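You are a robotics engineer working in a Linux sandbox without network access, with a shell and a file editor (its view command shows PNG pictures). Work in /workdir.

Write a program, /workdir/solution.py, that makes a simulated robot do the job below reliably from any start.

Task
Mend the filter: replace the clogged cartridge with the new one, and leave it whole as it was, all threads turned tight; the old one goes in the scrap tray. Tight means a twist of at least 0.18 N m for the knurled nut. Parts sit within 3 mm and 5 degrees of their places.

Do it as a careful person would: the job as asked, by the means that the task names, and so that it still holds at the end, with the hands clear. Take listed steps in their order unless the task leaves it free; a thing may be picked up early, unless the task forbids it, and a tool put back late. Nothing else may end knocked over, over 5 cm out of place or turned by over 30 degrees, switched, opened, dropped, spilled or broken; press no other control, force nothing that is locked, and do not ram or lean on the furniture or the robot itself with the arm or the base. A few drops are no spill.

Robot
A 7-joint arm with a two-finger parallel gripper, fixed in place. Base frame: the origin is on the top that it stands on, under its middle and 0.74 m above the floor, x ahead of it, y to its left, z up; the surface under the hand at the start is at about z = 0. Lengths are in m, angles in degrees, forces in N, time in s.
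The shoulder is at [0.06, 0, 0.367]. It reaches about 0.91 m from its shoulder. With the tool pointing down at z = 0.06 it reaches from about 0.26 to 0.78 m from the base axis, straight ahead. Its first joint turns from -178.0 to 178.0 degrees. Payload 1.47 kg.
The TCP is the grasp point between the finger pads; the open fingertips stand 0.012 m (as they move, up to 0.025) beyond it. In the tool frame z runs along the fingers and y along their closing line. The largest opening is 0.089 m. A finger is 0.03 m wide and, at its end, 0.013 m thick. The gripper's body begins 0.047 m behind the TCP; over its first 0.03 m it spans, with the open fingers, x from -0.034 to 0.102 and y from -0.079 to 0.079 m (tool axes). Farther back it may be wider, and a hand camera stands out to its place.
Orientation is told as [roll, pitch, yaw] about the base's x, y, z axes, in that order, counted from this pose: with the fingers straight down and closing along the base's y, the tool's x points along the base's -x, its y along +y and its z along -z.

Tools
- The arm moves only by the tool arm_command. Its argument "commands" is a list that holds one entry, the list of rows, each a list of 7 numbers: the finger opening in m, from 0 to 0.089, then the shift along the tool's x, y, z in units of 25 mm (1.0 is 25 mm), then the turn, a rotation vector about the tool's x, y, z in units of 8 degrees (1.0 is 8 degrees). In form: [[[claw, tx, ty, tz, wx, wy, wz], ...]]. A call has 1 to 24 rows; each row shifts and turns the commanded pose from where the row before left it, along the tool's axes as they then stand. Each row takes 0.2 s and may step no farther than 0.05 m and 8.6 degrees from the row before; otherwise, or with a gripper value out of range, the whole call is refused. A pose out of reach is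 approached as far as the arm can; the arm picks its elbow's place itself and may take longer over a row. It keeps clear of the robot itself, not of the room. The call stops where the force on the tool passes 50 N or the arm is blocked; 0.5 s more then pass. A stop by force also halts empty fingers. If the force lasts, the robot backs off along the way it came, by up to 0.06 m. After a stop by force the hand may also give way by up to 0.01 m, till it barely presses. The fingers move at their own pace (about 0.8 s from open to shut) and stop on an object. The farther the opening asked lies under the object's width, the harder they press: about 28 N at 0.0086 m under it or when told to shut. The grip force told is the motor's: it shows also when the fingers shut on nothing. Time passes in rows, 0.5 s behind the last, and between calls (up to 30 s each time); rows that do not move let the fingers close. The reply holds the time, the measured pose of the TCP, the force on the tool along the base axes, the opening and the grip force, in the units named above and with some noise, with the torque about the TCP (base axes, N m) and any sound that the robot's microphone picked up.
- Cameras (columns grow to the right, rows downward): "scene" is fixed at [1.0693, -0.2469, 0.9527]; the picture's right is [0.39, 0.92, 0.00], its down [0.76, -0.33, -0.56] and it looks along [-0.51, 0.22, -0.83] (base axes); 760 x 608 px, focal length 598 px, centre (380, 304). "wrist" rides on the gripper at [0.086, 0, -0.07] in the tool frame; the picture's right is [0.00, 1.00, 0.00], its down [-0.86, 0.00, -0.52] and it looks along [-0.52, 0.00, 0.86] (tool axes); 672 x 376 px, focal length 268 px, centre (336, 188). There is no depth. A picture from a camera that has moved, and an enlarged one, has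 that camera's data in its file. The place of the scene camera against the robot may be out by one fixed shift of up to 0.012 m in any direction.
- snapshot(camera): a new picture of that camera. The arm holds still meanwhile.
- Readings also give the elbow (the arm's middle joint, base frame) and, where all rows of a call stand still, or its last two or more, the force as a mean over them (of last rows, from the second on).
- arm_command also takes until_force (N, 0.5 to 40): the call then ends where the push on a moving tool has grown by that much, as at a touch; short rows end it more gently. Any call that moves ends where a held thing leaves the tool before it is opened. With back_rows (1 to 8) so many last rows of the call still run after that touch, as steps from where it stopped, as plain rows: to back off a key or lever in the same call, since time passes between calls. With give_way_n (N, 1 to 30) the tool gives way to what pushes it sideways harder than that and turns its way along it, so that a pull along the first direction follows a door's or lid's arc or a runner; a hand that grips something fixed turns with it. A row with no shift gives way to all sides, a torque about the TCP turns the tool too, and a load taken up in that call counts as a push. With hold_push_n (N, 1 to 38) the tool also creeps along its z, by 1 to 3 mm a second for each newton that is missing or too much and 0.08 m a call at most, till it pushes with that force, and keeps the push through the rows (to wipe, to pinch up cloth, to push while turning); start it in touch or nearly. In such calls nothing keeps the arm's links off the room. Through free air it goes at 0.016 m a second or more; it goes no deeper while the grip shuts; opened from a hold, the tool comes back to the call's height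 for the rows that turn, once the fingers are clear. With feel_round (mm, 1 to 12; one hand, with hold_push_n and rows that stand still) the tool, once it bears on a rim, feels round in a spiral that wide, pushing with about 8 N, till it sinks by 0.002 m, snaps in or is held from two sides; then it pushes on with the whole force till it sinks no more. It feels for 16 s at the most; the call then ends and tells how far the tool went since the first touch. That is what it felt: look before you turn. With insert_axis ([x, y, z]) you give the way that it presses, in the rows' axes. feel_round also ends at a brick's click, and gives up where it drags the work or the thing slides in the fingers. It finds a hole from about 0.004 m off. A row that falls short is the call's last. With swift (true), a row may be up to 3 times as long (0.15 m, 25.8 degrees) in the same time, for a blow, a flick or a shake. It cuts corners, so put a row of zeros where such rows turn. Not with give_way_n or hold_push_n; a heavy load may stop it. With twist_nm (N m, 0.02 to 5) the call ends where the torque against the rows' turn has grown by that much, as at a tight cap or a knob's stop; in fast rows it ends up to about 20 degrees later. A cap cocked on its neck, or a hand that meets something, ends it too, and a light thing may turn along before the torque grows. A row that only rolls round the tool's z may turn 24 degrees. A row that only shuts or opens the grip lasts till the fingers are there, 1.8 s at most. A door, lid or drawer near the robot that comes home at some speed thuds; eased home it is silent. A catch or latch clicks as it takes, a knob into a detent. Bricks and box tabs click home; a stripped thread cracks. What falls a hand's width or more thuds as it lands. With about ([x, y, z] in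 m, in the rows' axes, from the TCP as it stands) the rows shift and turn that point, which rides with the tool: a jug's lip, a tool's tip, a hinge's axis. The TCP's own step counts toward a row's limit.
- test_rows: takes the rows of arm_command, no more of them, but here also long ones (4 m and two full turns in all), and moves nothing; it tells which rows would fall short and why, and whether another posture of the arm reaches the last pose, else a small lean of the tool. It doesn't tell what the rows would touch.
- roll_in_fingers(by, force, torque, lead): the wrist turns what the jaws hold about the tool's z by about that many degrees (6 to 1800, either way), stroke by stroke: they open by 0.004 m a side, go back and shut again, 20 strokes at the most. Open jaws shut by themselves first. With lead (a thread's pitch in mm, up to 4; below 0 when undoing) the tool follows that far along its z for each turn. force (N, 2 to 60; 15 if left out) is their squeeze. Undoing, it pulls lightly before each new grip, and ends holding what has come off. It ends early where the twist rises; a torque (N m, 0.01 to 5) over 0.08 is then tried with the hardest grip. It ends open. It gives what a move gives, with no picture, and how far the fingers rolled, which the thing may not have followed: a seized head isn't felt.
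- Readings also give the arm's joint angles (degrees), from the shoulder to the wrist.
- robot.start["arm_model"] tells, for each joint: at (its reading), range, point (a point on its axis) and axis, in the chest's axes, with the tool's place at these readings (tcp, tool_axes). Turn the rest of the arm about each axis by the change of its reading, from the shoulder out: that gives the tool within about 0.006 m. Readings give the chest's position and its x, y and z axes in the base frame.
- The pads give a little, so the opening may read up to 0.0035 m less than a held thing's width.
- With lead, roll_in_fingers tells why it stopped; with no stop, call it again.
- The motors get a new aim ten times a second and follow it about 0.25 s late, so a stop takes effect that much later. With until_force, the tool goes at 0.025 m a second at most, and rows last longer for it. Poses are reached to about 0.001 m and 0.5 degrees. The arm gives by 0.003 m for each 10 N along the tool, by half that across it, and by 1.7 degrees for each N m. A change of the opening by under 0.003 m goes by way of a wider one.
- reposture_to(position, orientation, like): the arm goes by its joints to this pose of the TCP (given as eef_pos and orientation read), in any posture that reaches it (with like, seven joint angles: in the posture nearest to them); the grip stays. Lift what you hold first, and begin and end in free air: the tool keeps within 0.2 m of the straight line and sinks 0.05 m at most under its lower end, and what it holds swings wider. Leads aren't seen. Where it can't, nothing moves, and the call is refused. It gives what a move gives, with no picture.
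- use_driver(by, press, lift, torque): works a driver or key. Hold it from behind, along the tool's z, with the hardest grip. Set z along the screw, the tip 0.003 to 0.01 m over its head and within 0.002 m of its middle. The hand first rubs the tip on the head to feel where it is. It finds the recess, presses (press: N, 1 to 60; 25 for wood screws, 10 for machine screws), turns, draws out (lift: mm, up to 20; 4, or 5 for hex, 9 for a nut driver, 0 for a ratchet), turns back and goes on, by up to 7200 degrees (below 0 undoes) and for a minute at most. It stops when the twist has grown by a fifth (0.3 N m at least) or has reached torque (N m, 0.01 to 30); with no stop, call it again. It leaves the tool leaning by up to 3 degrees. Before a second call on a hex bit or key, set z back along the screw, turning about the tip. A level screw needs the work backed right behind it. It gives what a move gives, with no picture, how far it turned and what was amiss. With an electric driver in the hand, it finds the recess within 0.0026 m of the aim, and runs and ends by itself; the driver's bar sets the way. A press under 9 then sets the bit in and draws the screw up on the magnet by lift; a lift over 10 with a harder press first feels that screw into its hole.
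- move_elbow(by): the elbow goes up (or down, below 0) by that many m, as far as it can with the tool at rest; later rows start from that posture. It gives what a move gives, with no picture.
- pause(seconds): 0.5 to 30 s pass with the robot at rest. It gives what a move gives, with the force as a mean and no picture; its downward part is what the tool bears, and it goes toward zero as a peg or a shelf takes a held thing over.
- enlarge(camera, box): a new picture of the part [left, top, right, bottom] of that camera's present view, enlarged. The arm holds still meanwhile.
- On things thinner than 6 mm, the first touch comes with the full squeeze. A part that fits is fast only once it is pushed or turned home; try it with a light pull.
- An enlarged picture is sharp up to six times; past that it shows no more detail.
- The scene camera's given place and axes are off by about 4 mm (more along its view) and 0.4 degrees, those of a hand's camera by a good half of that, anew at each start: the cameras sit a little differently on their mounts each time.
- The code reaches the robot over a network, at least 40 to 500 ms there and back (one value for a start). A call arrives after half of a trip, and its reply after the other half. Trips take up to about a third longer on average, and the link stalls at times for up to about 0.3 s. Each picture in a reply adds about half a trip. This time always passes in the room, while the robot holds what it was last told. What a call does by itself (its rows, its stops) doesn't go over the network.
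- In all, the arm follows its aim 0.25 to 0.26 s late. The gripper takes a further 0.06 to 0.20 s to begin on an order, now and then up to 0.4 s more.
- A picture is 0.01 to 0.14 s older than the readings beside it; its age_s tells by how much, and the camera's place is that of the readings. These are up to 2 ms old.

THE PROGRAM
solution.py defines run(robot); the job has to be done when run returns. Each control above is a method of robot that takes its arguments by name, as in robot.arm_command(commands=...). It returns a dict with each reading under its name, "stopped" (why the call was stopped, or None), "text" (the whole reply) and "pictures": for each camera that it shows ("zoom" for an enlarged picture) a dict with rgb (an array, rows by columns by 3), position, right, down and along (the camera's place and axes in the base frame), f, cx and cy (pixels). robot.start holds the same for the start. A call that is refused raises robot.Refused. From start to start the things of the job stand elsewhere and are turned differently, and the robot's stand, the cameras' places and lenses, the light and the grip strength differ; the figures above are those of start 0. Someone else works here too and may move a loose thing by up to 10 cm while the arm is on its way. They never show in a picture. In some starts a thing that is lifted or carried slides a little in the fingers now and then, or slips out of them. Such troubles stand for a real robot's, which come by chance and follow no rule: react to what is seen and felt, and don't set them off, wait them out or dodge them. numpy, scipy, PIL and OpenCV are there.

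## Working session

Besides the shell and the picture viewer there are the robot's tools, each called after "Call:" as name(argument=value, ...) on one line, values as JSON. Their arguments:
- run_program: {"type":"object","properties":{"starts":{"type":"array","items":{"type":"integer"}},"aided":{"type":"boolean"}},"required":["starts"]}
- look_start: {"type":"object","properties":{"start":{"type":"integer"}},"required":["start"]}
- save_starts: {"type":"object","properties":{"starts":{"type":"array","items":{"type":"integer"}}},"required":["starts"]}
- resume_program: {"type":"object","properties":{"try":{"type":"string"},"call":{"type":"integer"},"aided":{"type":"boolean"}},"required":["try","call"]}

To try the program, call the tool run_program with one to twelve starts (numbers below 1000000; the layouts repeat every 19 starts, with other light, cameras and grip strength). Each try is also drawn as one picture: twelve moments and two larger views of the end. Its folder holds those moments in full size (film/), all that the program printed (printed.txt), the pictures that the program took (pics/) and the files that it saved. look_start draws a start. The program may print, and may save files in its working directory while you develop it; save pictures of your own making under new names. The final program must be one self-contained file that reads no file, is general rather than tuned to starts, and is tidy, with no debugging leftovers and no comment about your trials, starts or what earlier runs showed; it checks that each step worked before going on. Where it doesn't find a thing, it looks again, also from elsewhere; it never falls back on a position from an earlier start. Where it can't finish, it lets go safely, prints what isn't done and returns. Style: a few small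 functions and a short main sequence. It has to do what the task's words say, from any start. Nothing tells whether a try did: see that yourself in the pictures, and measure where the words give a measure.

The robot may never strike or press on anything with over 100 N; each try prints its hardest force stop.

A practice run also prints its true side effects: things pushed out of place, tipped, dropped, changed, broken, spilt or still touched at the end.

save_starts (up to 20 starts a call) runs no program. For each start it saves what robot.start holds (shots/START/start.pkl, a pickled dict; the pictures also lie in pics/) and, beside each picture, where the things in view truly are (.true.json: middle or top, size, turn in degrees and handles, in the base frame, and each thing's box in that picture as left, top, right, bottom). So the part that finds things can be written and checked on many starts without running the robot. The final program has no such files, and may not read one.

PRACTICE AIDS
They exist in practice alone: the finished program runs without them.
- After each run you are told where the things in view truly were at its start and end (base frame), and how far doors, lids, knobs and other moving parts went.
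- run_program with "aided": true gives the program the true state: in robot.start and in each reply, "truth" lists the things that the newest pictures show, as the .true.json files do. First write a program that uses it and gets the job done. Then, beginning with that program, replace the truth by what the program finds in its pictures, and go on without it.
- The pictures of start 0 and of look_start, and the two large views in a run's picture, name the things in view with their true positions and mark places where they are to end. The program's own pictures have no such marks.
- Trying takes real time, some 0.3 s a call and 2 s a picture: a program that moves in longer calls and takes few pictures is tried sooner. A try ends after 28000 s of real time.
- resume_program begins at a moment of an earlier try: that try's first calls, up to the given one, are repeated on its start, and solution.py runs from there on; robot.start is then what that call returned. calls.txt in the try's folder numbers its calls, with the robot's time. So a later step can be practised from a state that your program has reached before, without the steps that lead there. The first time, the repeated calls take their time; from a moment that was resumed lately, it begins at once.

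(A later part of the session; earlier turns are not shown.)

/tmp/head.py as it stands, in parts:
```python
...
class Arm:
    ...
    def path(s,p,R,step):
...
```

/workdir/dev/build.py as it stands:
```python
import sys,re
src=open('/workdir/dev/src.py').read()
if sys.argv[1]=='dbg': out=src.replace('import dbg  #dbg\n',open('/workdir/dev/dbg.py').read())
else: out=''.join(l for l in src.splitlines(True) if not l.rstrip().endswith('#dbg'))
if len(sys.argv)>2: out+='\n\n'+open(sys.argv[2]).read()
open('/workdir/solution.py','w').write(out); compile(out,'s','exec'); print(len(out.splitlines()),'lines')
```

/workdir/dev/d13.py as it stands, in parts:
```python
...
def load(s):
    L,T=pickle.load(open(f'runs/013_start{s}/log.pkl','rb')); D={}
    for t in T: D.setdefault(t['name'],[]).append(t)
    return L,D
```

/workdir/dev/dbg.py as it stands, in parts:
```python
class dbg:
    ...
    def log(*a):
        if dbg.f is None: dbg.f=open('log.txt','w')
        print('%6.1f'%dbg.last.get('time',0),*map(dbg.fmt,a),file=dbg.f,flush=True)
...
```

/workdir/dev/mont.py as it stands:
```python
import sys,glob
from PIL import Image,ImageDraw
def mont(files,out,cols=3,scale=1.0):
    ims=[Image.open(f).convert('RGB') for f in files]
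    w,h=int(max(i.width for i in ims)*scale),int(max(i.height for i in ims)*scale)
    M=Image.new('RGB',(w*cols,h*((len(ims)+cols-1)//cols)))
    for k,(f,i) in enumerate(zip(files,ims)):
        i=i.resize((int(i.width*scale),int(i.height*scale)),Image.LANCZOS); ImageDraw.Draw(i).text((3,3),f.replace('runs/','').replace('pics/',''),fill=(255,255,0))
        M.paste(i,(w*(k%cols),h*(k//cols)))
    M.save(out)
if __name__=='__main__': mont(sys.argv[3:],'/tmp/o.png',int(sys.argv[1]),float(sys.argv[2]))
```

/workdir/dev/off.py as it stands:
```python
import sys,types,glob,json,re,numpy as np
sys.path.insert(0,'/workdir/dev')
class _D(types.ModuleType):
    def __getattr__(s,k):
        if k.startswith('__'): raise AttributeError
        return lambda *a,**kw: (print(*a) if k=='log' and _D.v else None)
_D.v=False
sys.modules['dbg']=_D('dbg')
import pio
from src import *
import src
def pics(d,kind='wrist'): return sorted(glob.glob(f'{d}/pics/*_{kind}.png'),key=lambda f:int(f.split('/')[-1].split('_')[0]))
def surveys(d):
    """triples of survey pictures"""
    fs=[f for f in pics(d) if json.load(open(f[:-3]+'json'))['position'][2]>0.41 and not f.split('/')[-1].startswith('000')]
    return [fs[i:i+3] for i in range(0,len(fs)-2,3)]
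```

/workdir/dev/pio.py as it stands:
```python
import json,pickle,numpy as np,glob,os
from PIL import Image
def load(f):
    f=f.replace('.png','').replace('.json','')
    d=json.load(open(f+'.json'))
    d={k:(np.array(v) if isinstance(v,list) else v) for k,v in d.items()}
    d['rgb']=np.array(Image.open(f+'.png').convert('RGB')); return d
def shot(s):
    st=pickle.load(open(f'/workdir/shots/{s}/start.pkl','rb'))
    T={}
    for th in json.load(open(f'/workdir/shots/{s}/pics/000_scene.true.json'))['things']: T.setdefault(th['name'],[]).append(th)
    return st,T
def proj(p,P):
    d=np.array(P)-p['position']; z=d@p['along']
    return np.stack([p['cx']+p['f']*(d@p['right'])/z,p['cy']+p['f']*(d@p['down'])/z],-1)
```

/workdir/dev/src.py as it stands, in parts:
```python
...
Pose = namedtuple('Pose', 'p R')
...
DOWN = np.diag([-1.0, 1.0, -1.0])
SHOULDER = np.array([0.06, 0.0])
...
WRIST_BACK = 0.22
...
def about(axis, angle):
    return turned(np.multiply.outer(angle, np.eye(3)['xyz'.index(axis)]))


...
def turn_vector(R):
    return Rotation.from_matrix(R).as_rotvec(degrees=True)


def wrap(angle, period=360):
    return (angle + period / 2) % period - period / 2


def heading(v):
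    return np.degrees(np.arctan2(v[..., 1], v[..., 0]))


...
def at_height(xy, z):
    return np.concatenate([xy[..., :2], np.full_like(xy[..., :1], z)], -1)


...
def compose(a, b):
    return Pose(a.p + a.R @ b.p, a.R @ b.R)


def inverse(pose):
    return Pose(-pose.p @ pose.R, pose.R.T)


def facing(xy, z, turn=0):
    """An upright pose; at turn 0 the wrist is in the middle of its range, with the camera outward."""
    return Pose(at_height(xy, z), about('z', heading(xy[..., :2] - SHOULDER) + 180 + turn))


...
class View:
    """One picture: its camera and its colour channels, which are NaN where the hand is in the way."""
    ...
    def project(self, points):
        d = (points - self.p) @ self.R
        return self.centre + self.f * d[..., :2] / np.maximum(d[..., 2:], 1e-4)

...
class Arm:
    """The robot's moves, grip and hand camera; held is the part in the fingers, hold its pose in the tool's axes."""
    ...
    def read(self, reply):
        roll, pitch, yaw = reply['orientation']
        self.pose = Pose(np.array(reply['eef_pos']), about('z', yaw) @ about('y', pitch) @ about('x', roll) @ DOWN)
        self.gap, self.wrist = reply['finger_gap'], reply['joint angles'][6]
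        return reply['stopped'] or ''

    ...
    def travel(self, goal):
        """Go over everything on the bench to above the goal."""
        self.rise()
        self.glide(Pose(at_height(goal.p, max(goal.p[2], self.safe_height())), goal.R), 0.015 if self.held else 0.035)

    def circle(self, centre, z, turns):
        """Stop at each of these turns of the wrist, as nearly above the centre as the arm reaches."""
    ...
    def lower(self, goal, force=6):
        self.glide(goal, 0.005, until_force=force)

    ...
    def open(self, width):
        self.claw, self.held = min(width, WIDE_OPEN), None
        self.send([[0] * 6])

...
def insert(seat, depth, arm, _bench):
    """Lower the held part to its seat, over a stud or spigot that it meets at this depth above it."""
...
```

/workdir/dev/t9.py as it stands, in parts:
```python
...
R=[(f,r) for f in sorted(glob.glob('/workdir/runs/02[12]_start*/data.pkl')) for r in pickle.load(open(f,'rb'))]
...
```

```bash
cd /workdir && for s in 39 41 46 50; do echo "== $s"; head -18 runs/024_start$s/log.txt | awk '{printf "%s ", ($2=="calib"? "\n" $0 "\n" : $NF)}'; echo; done; grep -h calib runs/024_*/log.txt | cut -c1-150 | sort -u -k3,4 | head -20
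```

```text
== 39
find_the_filter 0.88 0.77 0.90 0.80 0.92 0.81 0.55 0.54 0.49 0.54 0.47 0.38 0.44 0.59 0.88 0.83 0.83 
== 41
find_the_filter 0.86 0.73 0.88 0.63 0.77 0.86 0.37 0.53 0.48 0.40 0.45 0.47 0.49 0.47 0.82 0.88 0.86 
== 46
find_the_filter 0.96 0.79 0.86 0.75 0.83 0.80 0.48 0.69 0.34 0.43 0.47 0.52 0.43 0.55 0.85 0.90 0.82 
== 50
find_the_filter 0.94 0.96 0.77 0.88 0.83 0.88 0.70 0.44 0.50 0.31 0.47 0.40 0.62 0.42 0.90 0.92 0.88 
  31.9 calib [0.2608 -0.5159 0.125] 135 mount [-1.231 -0.3583 -3.846] [0.1642 0.1758 0.1091] rms 0.1568 14
  32.4 calib [0.3324 0.3743 0.125] 45.02 mount [1.236 -1.108 2.683] [-0.2277 -0.058 -0.0378] rms 0.1234 14
  30.6 calib [0.3398 0.2969 0.125] -135.2 mount [0.6742 -0.4383 1.878] [0.0899 0.0393 0.0132] rms 0.1056 14
  40.0 calib [0.3752 0.403 0.125] -135.3 mount [-0.6369 2.368 -1.417] [-0.352 -0.079 -0.0368] rms 0.1226 14
  34.5 calib [0.5496 0.1799 0.125] 179.9 mount [-0.372 -1.515 -0.8548] [-0.0058 0.0571 0.0349] rms 0.1455 14
  35.8 calib [0.5498 0.0195 0.125] 0.0784 mount [1.77 1.219 -1.958] [-0.2794 -0.0392 -0.0374] rms 0.1632 14
  40.4 calib [0.5501 0.18 0.125] 180 mount [0.9897 0.1047 -3.175] [-0.0267 0.1871 0.0791] rms 0.1135 14
  34.7 calib [0.5501 0.2805 0.125] 179.8 mount [0.5135 -1.327 -6.229] [0.049 -0.113 -0.0622] rms 0.1395 14
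```

```bash
cd /workdir && python3 dev/mont.py 3 0.7 runs/024_start39/fit00[79]_nut.jpg runs/024_start39/fit012_nut.jpg runs/024_start41/fit007_nut.jpg runs/024_start46/fit009_nut.jpg runs/024_start50/fit010_nut.jpg; sed -n 8,15p runs/024_start39/log.txt
```

```text
  21.9   fit007 nut 1 [-2.199 -4.202 0] tilt 0.0 share 0.55
  21.9   fit008 nut 1 [-0.6619 -0.0901 0] tilt 0.0 share 0.54
  24.7   fit009 nut 1 [-1.759 -2.206 0] tilt 0.0 share 0.49
  24.7   fit010 nut 1 [-0.3027 1.868 0] tilt 0.0 share 0.54
  28.3   fit011 nut 1 [0.7199 -1.56 0] tilt 0.0 share 0.47
  28.3   fit012 nut 1 [2.198 2.952 0] tilt 0.0 share 0.38
  31.1   fit013 nut 1 [1.723 -3.056 0] tilt 0.0 share 0.44
  31.1   fit014 nut 1 [3.187 1.234 0] tilt 0.0 share 0.59
```

View /tmp/o.png

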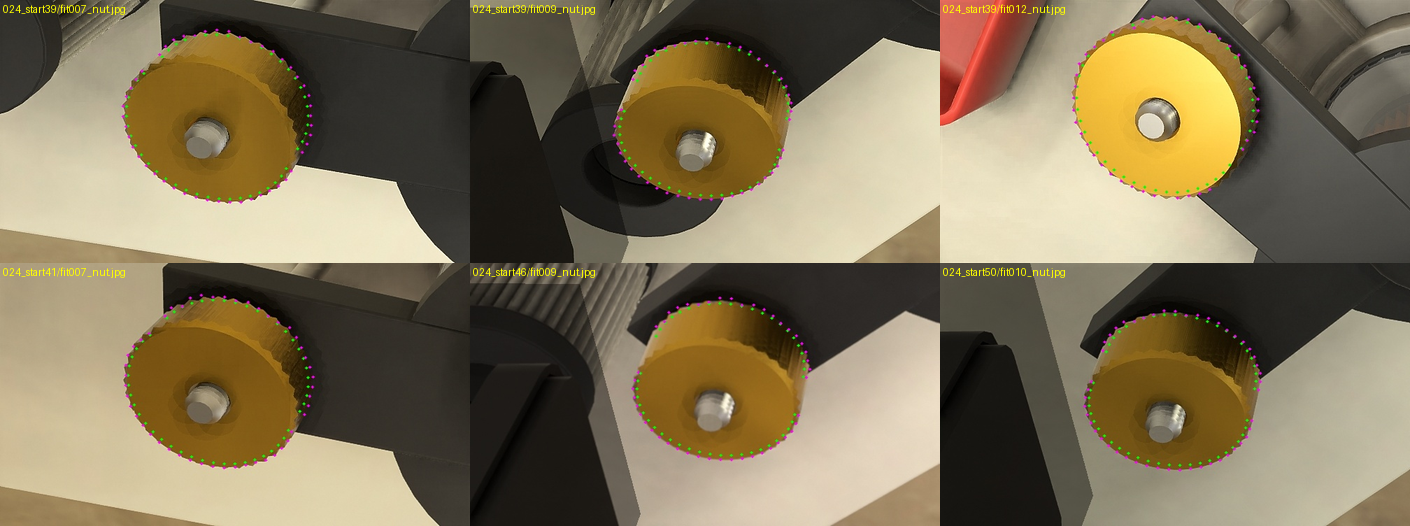

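```bash
cd /workdir && grep -E "stop:|MET|short|place |pick |way" runs/024_start40/log.txt | grep -v "push on the tool\|until" | tail -14 | cut -c1-190; echo; grep -E "stop:|MET|short|pick |way" runs/024_start47/log.txt | tail -7 | cut -c1-190; echo;  grep -E "stop:|MET|short|pick |way" runs/024_start48/log.txt | tail -8 | cut -c1-190; ls runs/024_start40/film | tr '\n' ' '; python3 - <<'EOF'
import pickle
st=pickle.load(open('/workdir/shots/0/start.pkl','rb')); print(st['arm_model'])
EOF
python3 dev/mont.py 3 0.8 runs/024_start40/film/$(ls runs/024_start40/film | sed -n 12p) runs/024_start47/film/$(ls runs/024_start47/film | sed -n 11p) runs/024_start48/film/$(ls runs/024_start48/film | sed -n 11p)
```

```text
 606.8 place hood [0.324 0.096 0.095] tilt 0 turn 80
 656.2 pick clogged cartridge lean 0 turn -29.96
 684.0   way036 clogged cartridge room 0.0324 1 wrist 0.3812 turn 90
 684.0 place clogged cartridge [0.279 0.312 0.07] tilt 0 turn -90
 760.0   way039 new cartridge room 0.0282 1 wrist 0.6874 turn 23.62
 760.0 pick new cartridge lean 10 turn -23.53
 783.6 trace bring > take > pick > grip
 831.1   way044 new cartridge room 0.0348 1 wrist 0.6971 turn 10.36
 831.1 pick new cartridge lean 25 turn 10.27
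 908.1 stop: stopped in row 3: the arm was blocked (forearm on something outside); the commanded pose i [0.3278, 0.0937, 0.3604] [-1.0, 0.8, -0.2]
 908.1 MET [0.3246 0.0969 0.36] [0.3278 0.0937 0.3604] {}
 908.1 !! RETRY the hand met something on its way [0.3278 0.0937 0.3604]
 918.1 stop: stopped in row 14: the arm was blocked (forearm on something outside); the commanded pose  [0.3298, 0.0934, 0.2501] [0.0, 0.2, 1.1]
 918.1 MET [0.3246 0.0969 0.25] [0.3298 0.0934 0.2501] {}

1195.7 trace bring > take > pick > lower > glide > move
1214.8   way074 hood room 0.0156 1 wrist 0.2367 turn 69.13
1214.8 pick hood lean 0 turn 69.13
1223.0 short [0.2966 -0.0086 0.1537] [0.2973 -0.0094 0.17]
1223.8 short [0.2966 -0.0086 0.1537] [0.2973 -0.0093 0.1701]
1224.7 short [0.2966 -0.0086 0.1537] [0.2973 -0.0093 0.1701]
1224.7 trace bring > take > pick > lower > glide > move

1063.2 !! RETRY the hand met something on its way [0.2645 0.1118 0.0868]
1063.2 trace bring > take > pick > lower > glide
1083.2   way065 new cartridge room 0.045 1 wrist 0.2334 turn 123.5
1083.2 pick new cartridge lean 0 turn -123.5
1099.0 stop: stopped in row 4: the arm was blocked (arm near the robot's body); the commanded pose is n [0.2649, 0.1137, 0.0968] [0.2, 0.0, -0.2]
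1099.0 MET [0.2644 0.113 0.075] [0.2649 0.1137 0.0968] {'until_force': 6}
1099.0 !! RETRY the hand met something on its way [0.2649 0.1137 0.0968]
1099.0 trace bring > take > pick > lower > glide
00_0s.png 01_22s.png 02_44s.png 03_61s.png 04_150s.png 05_253s.png 06_300s.png 07_479s.png 08_566s.png 09_666s.png 10_788s.png 11_921s.png {'at': [44.54, -24.1, 7.18, 139.79, 3.25, 64.18, -130.3], 'range': [[-175.0, 175.0], [-116.0, 118.0], [-175.0, 175.0], [-3.0, 181.0], [-175.0, 175.0], [-95.0, 178.0], [-175.0, 175.0]], 'point': [[0.06, 0.0, 0.0], [0.06, 0.0, 0.0], [-0.0253, -0.0839, 0.2675], [0.004, -0.0459, 0.2888], [0.2219, 0.2178, 0.2092], [0.2219, 0.2178, 0.2092], [0.2711, 0.2757, 0.1122]], 'axis': [[0.0, 0.0, 1.0], [-0.7014, 0.7127, 0.0], [-0.291, -0.2864, 0.9128], [-0.7773, 0.6271, -0.0511], [0.5823, 0.6864, -0.4356], [-0.7626, 0.6469, 0.0], [0.0, 0.0, -1.0]], 'slides': [False, False, False, False, False, False, False], 'tcp': [0.2711, 0.2757, -0.0376], 'tool_axes': [[-1.0, 0.0001, 0.0], [0.0001, 1.0, 0.0], [0.0, 0.0, -1.0]]}
```

View /tmp/o.png

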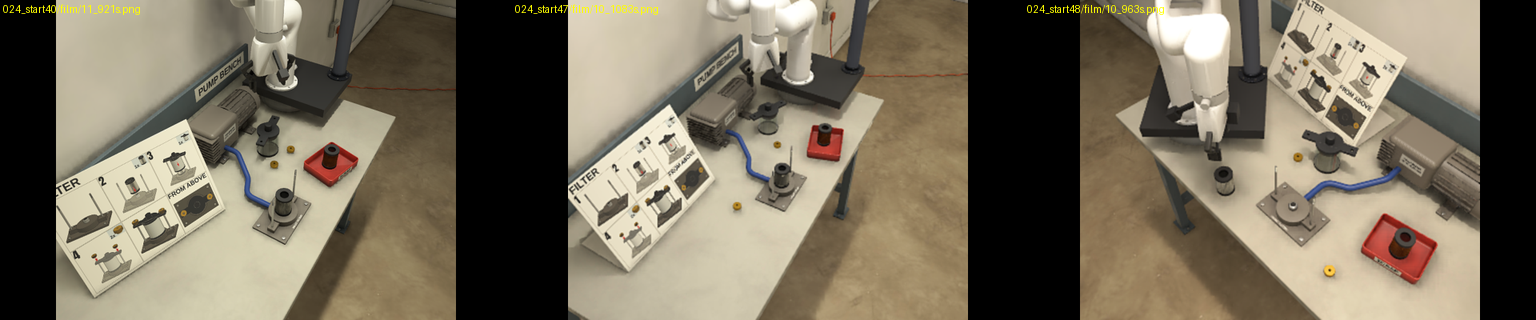

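```bash
cd /workdir && python3 - <<'EOF'
import sys; sys.path.insert(0,'/workdir/dev')
from off import *
ims=[]
st,T=pio.shot(0); v=View(st['pictures']['scene'])
def back(v,uv,z):
    d=v.R@np.r_[(np.array(uv)-v.centre)/v.f,1]; return v.p+d*(z-v.p[2])/d[2]
for z in (0.05,0.08,0.1,0.12,0.14): print(z,np.round(back(v,(298,133),z),3),[np.round(back(v,uv,z)[:2],3) for uv in ((217,96),(253,163),(402,128))])
for s in (0,2,7,10):
    st,T=pio.shot(s); v=View(st['pictures']['scene']); im=st['pictures']['scene']['rgb'].copy()
    c=v.project(np.array([0.03,0,0.1])).astype(int)
    for z,col in ((0.1,(0,255,0)),):
        for q in v.project(np.array([(x,y,z) for x in np.arange(-.1,.26,.05) for y in np.arange(-.2,.21,.05)])): cv2.circle(im,tuple(q.astype(int)),1,col,-1)
        cv2.circle(im,tuple(v.project(np.array([.15,0,z])).astype(int)),3,(255,0,255),-1)
    im=cv2.copyMakeBorder(im,200,200,200,200,0)[c[1]+80:c[1]+330,c[0]+50:c[0]+350]; ims.append(cv2.resize(im,None,fx=1.5,fy=1.5))
cv2.imwrite('/tmp/o.png',np.hstack(ims)[...,::-1])
EOF
```

```text
0.05 [0.008 0.008 0.05 ] [array([-0.193, -0.126]), array([ 0.062, -0.113]), array([0.085, 0.231])]
0.08 [ 0.044 -0.     0.08 ] [array([-0.151, -0.13 ]), array([ 0.096, -0.117]), array([0.118, 0.215])]
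0.1 [ 0.067 -0.006  0.1  ] [array([-0.123, -0.133]), array([ 0.118, -0.12 ]), array([0.14 , 0.205])]
0.12 [ 0.091 -0.012  0.12 ] [array([-0.095, -0.136]), array([ 0.14 , -0.123]), array([0.162, 0.194])]
0.14 [ 0.114 -0.017  0.14 ] [array([-0.067, -0.138]), array([ 0.163, -0.126]), array([0.184, 0.183])]
```

View /tmp/o.png

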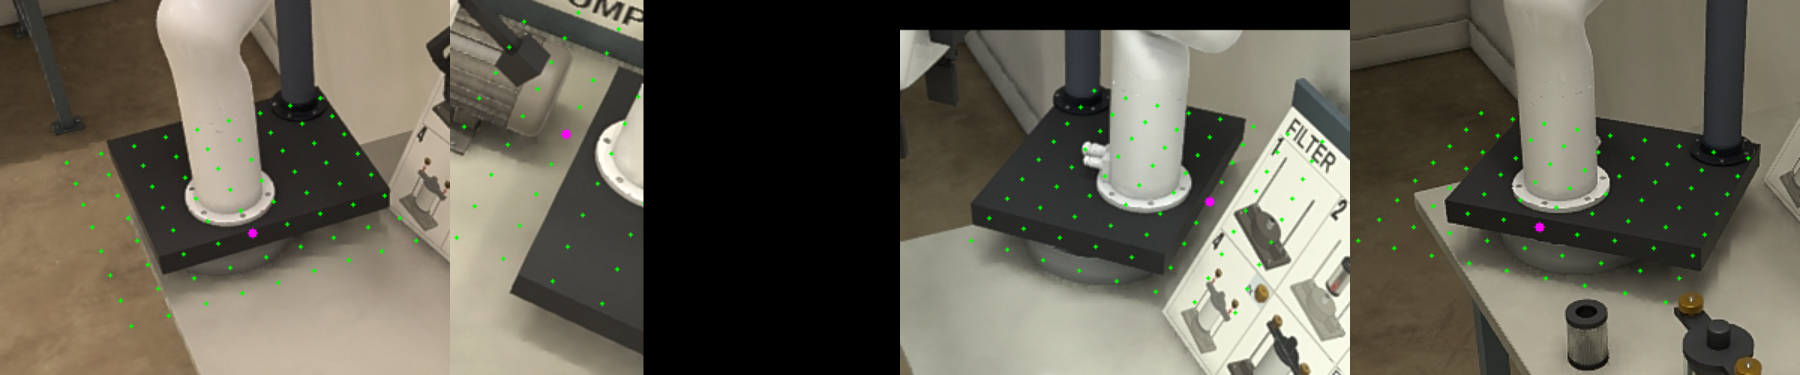

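```bash
cd /workdir && cat > dev/e5.py <<'EOF'
def run(robot):
    robot=dbg.wrap(robot); arm=Arm(robot)
    def st(tag):
        r=dbg.last; e=np.array(r['elbow']); w=arm.pose.p-WRIST_BACK*arm.pose.R[:,2]
        side=(e[:2]-SHOULDER)@about('z',heading(w[:2]-SHOULDER))[:2,1]
        dbg.log(tag,'side %.3f'%side,e,np.array(r['joint angles']))
    c=np.array([0.33,0.1,0])
    for i in range(3):
        for t in arm.circle(c,0.36,(-85,0,85)): st('survey %d'%t)
        for t in arm.circle(c,0.25,(-60,60)): st('locate %d'%t)
        for t in arm.circle(np.array([.55,.2,0]),0.25,(-60,60)): st('far %d'%t)
    for t in arm.circle(c,0.25,(0,)): st('c')
    r=robot.move_elbow(by=0.3); arm.read(r); st('up'); dbg.log(r['text'][:300])
    r=robot.move_elbow(by=0.3); arm.read(r); st('up')
    def test(goal):
        rows=[]; a=arm.pose
        for b in (Pose(at_height(goal.p,.22),goal.R),goal):
            p,R=compose(inverse(a),b); rows.append([0.06,*(p/.025).tolist(),*(turn_vector(R)/8).tolist()]); a=b
        return robot.test_rows(commands=[rows])
    first=True
    for az in (-60,-30,0,30,50):
        p,R=facing(SHOULDER+.3*about('z',az)[:2,0],0.36); arm.travel(Pose(p,R@DOWN)); arm.read(robot.move_elbow(by=.3))
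        for z in (0.03,0.075):
          for rad in (0.2,0.23,0.26,0.29):
            out=[]
            for turn in (-130,-90,-45,0,45,90,130):
                p,R=facing(SHOULDER+rad*about('z',az)[:2,0],z,turn); r=test(Pose(p,R@DOWN)); t=r['text']
                if t not in SEEN and len(SEEN)<6: SEEN.append(t); dbg.log('TEXT',t[:300],list(r))
                out.append('B' if 'body' in t else 'x' if 'short' in t and 'no row' not in t.lower() else '.')
            dbg.log('MAP',az,z,rad,''.join(out))
SEEN=[]
EOF
python3 dev/build.py dbg dev/e5.py
```

```text
1089 lines
```

Call:
run_program(starts=[48], aided=true)

```text
start 48: the program ran to its end; ended at 100 s after 314 calls; force stops 0; side effects: none; picture: runs/025_start48/film.png
truly, at the start (base frame, m): new cartridge middle [0.264, 0.114, 0.035], turned -106.0 degrees; filter hood middle [0.339, 0.297, 0.09], turned 45.0 degrees; knurled nut middle [0.294, 0.252, 0.133], turned 45.0 degrees; knurled nut middle [0.385, 0.342, 0.133], turned 45.0 degrees; clogged cartridge middle [0.339, 0.297, 0.065], turned 45.0 degrees; scrap tray top [0.443, 0.557, 0.004], turned 55.0 degrees; scrap tray middle [0.443, 0.557, 0.018], turned 55.0 degrees
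truly, at the end (base frame, m): new cartridge middle [0.264, 0.114, 0.035], turned -106.0 degrees; filter hood middle [0.339, 0.297, 0.09], turned 45.0 degrees; knurled nut middle [0.294, 0.252, 0.133], turned 45.0 degrees; knurled nut middle [0.385, 0.342, 0.133], turned 45.0 degrees; clogged cartridge middle [0.339, 0.297, 0.065], turned 45.0 degrees; scrap tray top [0.443, 0.557, 0.004], turned 55.0 degrees
```

```bash
cd /workdir && grep -v MAP runs/025_start48/log.txt | cut -c1-330; grep MAP runs/025_start48/log.txt | awk '{printf "%s/%s/%s %s   ", $3,$4,$5,$6; if (NR%4==0) print ""}'
```

```text
   3.0 survey 85 side -0.009 [-0.0671 -0.0558 0.6311] [22.9 -37.8 -2.3 144.5 -1.3 73.4 -83.9]
   6.2 survey 0 side 0.052 [-0.0862 0.0006 0.6292] [3.2 -39 13.6 144.1 8.9 74.3 -8.7]
   9.3 survey -85 side 0.128 [-0.097 0.0777 0.6064] [-18 -44.5 29.5 143.5 20.4 77.8 64]
  11.1 locate -60 side 0.090 [-0.0677 0.0488 0.6279] [-10.5 -36 31 158.4 22.1 55.3 42.2]
  15.1 locate 60 side 0.021 [-0.0433 -0.0163 0.6445] [12.9 -30.8 7.5 158.5 4.6 52.6 -63.8]
  17.4 far 60 side -0.013 [0.1857 0.0373 0.6375] [12.8 15.7 10 110.4 -3.3 53.9 -57.4]
  21.4 far -60 side 0.003 [0.179 0.0524 0.6344] [25.3 15.7 -3.1 110.3 0.8 54.1 59.5]
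  23.9 survey -85 side -0.004 [-0.0675 -0.0506 0.6344] [21.4 -37.4 -1 144.1 -0.6 73.5 85.3]
  27.1 survey 0 side -0.070 [-0.0403 -0.1121 0.6228] [42.1 -40 -17.2 144.3 -11.3 74.9 11.5]
  30.3 survey 85 side -0.150 [0.005 -0.1794 0.5987] [64.1 -46.9 -33.2 143 -23.6 79.5 -60.7]
  32.0 locate 60 side -0.115 [0.0052 -0.1434 0.6243] [57.2 -38.2 -36.8 157.8 -26.4 57.2 -38.8]
  36.0 locate -60 side -0.034 [-0.026 -0.0683 0.643] [32.9 -31.5 -12.5 158.6 -8.5 52.8 66.9]
  38.4 far -60 side 0.015 [0.1721 0.0622 0.6356] [34.2 15.7 -13 110.4 4.2 54.1 57.1]
  42.4 far 60 side 0.001 [0.1825 0.0515 0.6352] [23.1 16 -1 110.1 0.7 53.7 -60.3]
  44.9 survey 85 side -0.008 [-0.0678 -0.0549 0.6289] [23 -38.1 -2.5 144.7 -1.6 73.7 -84]
  48.1 survey 0 side 0.051 [-0.083 0.0012 0.6255] [3.4 -38.8 13.6 143.8 8.6 74.3 -8.6]
  51.2 survey -85 side 0.123 [-0.0946 0.0737 0.6077] [-16.6 -44 28.6 143.7 19.8 77.4 65]
  53.0 locate -60 side 0.092 [-0.0673 0.0514 0.6316] [-10.4 -35.9 30.7 158.2 21.4 55.6 42.6]
  57.0 locate 60 side 0.019 [-0.046 -0.0199 0.647] [13.3 -31.2 7.4 158.6 4.7 52.5 -63.8]
  59.3 far 60 side -0.012 [0.1818 0.0369 0.6343] [13.3 15.8 9.6 110.4 -2.8 54 -57.9]
  63.3 far -60 side 0.004 [0.1803 0.0533 0.6356] [25.8 16.2 -3.9 109.7 1 54.5 59.3]
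  65.9 c side -0.018 [-0.0323 -0.0526 0.648] [25.4 -31.1 -5.6 158.8 -3.6 52.1 2.4]
  66.7 up side -0.018 [-0.0323 -0.0526 0.648] [25.4 -31 -5.6 158.8 -3.6 52.1 2.4]
  66.7 time: 66.7
eef_pos: [0.3313, 0.0984, 0.2493]
orientation: [0.0, 0.1, -159.6]
ft_force: [0.2, -0.7, -0.3]
torque: [-0.02, 0.0, 0.0]
finger_gap: 0.0888
gripper_force: 0.0
joint angles: [25.4, -31.0, -5.6, 158.8, -3.6, 52.1, 2.4]
elbow: [-0.0323, -0.0526, 0.648]
out of reach, approached as far as the a
  67.6 up side -0.018 [-0.0323 -0.0526 0.648] [25.4 -31 -5.6 158.8 -3.6 52.1 2.4]
  72.2 TEXT would fall short: row 2 (row 2: the arm can't take that pose from this posture; short by 0.043 m and 0.0 degrees; another posture of the arm reaches the last pose) ['stopped', 'text', 'would fall short', 'truth', 'pictures']
  72.2 TEXT would fall short: row 2 (row 2: the arm would meet the robot's body; short by 0.084 m and 0.0 degrees; no clear posture reaches the last pose from here; it does with the tool turned by [8.0, 29.0, 0.0] degrees about the base axes) ['stopped', 'text', 'would fall short', 'truth', 'pictures']
  72.2 TEXT every row is in reach ['stopped', 'text', 'every row is in reach', 'truth', 'pictures']
  72.2 TEXT would fall short: row 2 (row 2: the arm would meet the robot's body; short by 0.084 m and 0.0 degrees; no clear posture reaches the last pose from here; it does with the tool turned by [26.0, 15.0, 0.0] degrees about the base axes) ['stopped', 'text', 'would fall short', 'truth', 'pictures']
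  72.2 TEXT would fall short: row 2 (row 2: the arm would meet the robot's body; short by 0.022 m and 0.0 degrees; no clear posture reaches the last pose from here; it does with the tool turned by [-8.0, 13.0, 0.0] degrees about the base axes) ['stopped', 'text', 'would fall short', 'truth', 'pictures']
  72.2 TEXT would fall short: row 2 (row 2: the arm would meet the robot's body; short by 0.022 m and 0.0 degrees; no clear posture reaches the last pose from here; it does with the tool turned by [13.0, 8.0, 0.0] degrees about the base axes) ['stopped', 'text', 'would fall short', 'truth', 'pictures']
-60/0.03/0.2 xB...B.   -60/0.03/0.23 .B...B.   -60/0.03/0.26 .......   -60/0.03/0.29 .......   
-60/0.075/0.2 .B...B.   -60/0.075/0.23 .......   -60/0.075/0.26 .......   -60/0.075/0.29 .......   
-30/0.03/0.2 x......   -30/0.03/0.23 .......   -30/0.03/0.26 .......   -30/0.03/0.29 .......   
-30/0.075/0.2 .......   -30/0.075/0.23 .......   -30/0.075/0.26 .......   -30/0.075/0.29 .......   
0/0.03/0.2 x......   0/0.03/0.23 .......   0/0.03/0.26 .......   0/0.03/0.29 .......   
0/0.075/0.2 .......   0/0.075/0.23 .......   0/0.075/0.26 .......   0/0.075/0.29 .......   
30/0.03/0.2 x.....B   30/0.03/0.23 .......   30/0.03/0.26 .......   30/0.03/0.29 .......   
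30/0.075/0.2 .......   30/0.075/0.23 .......   30/0.075/0.26 .......   30/0.075/0.29 .......   
50/0.03/0.2 BB.BBBB   50/0.03/0.23 B...B.B   50/0.03/0.26 ......B   50/0.03/0.29 .......   
50/0.075/0.2 B..BB..   50/0.075/0.23 .......   50/0.075/0.26 .......   50/0.075/0.29 .......   
```

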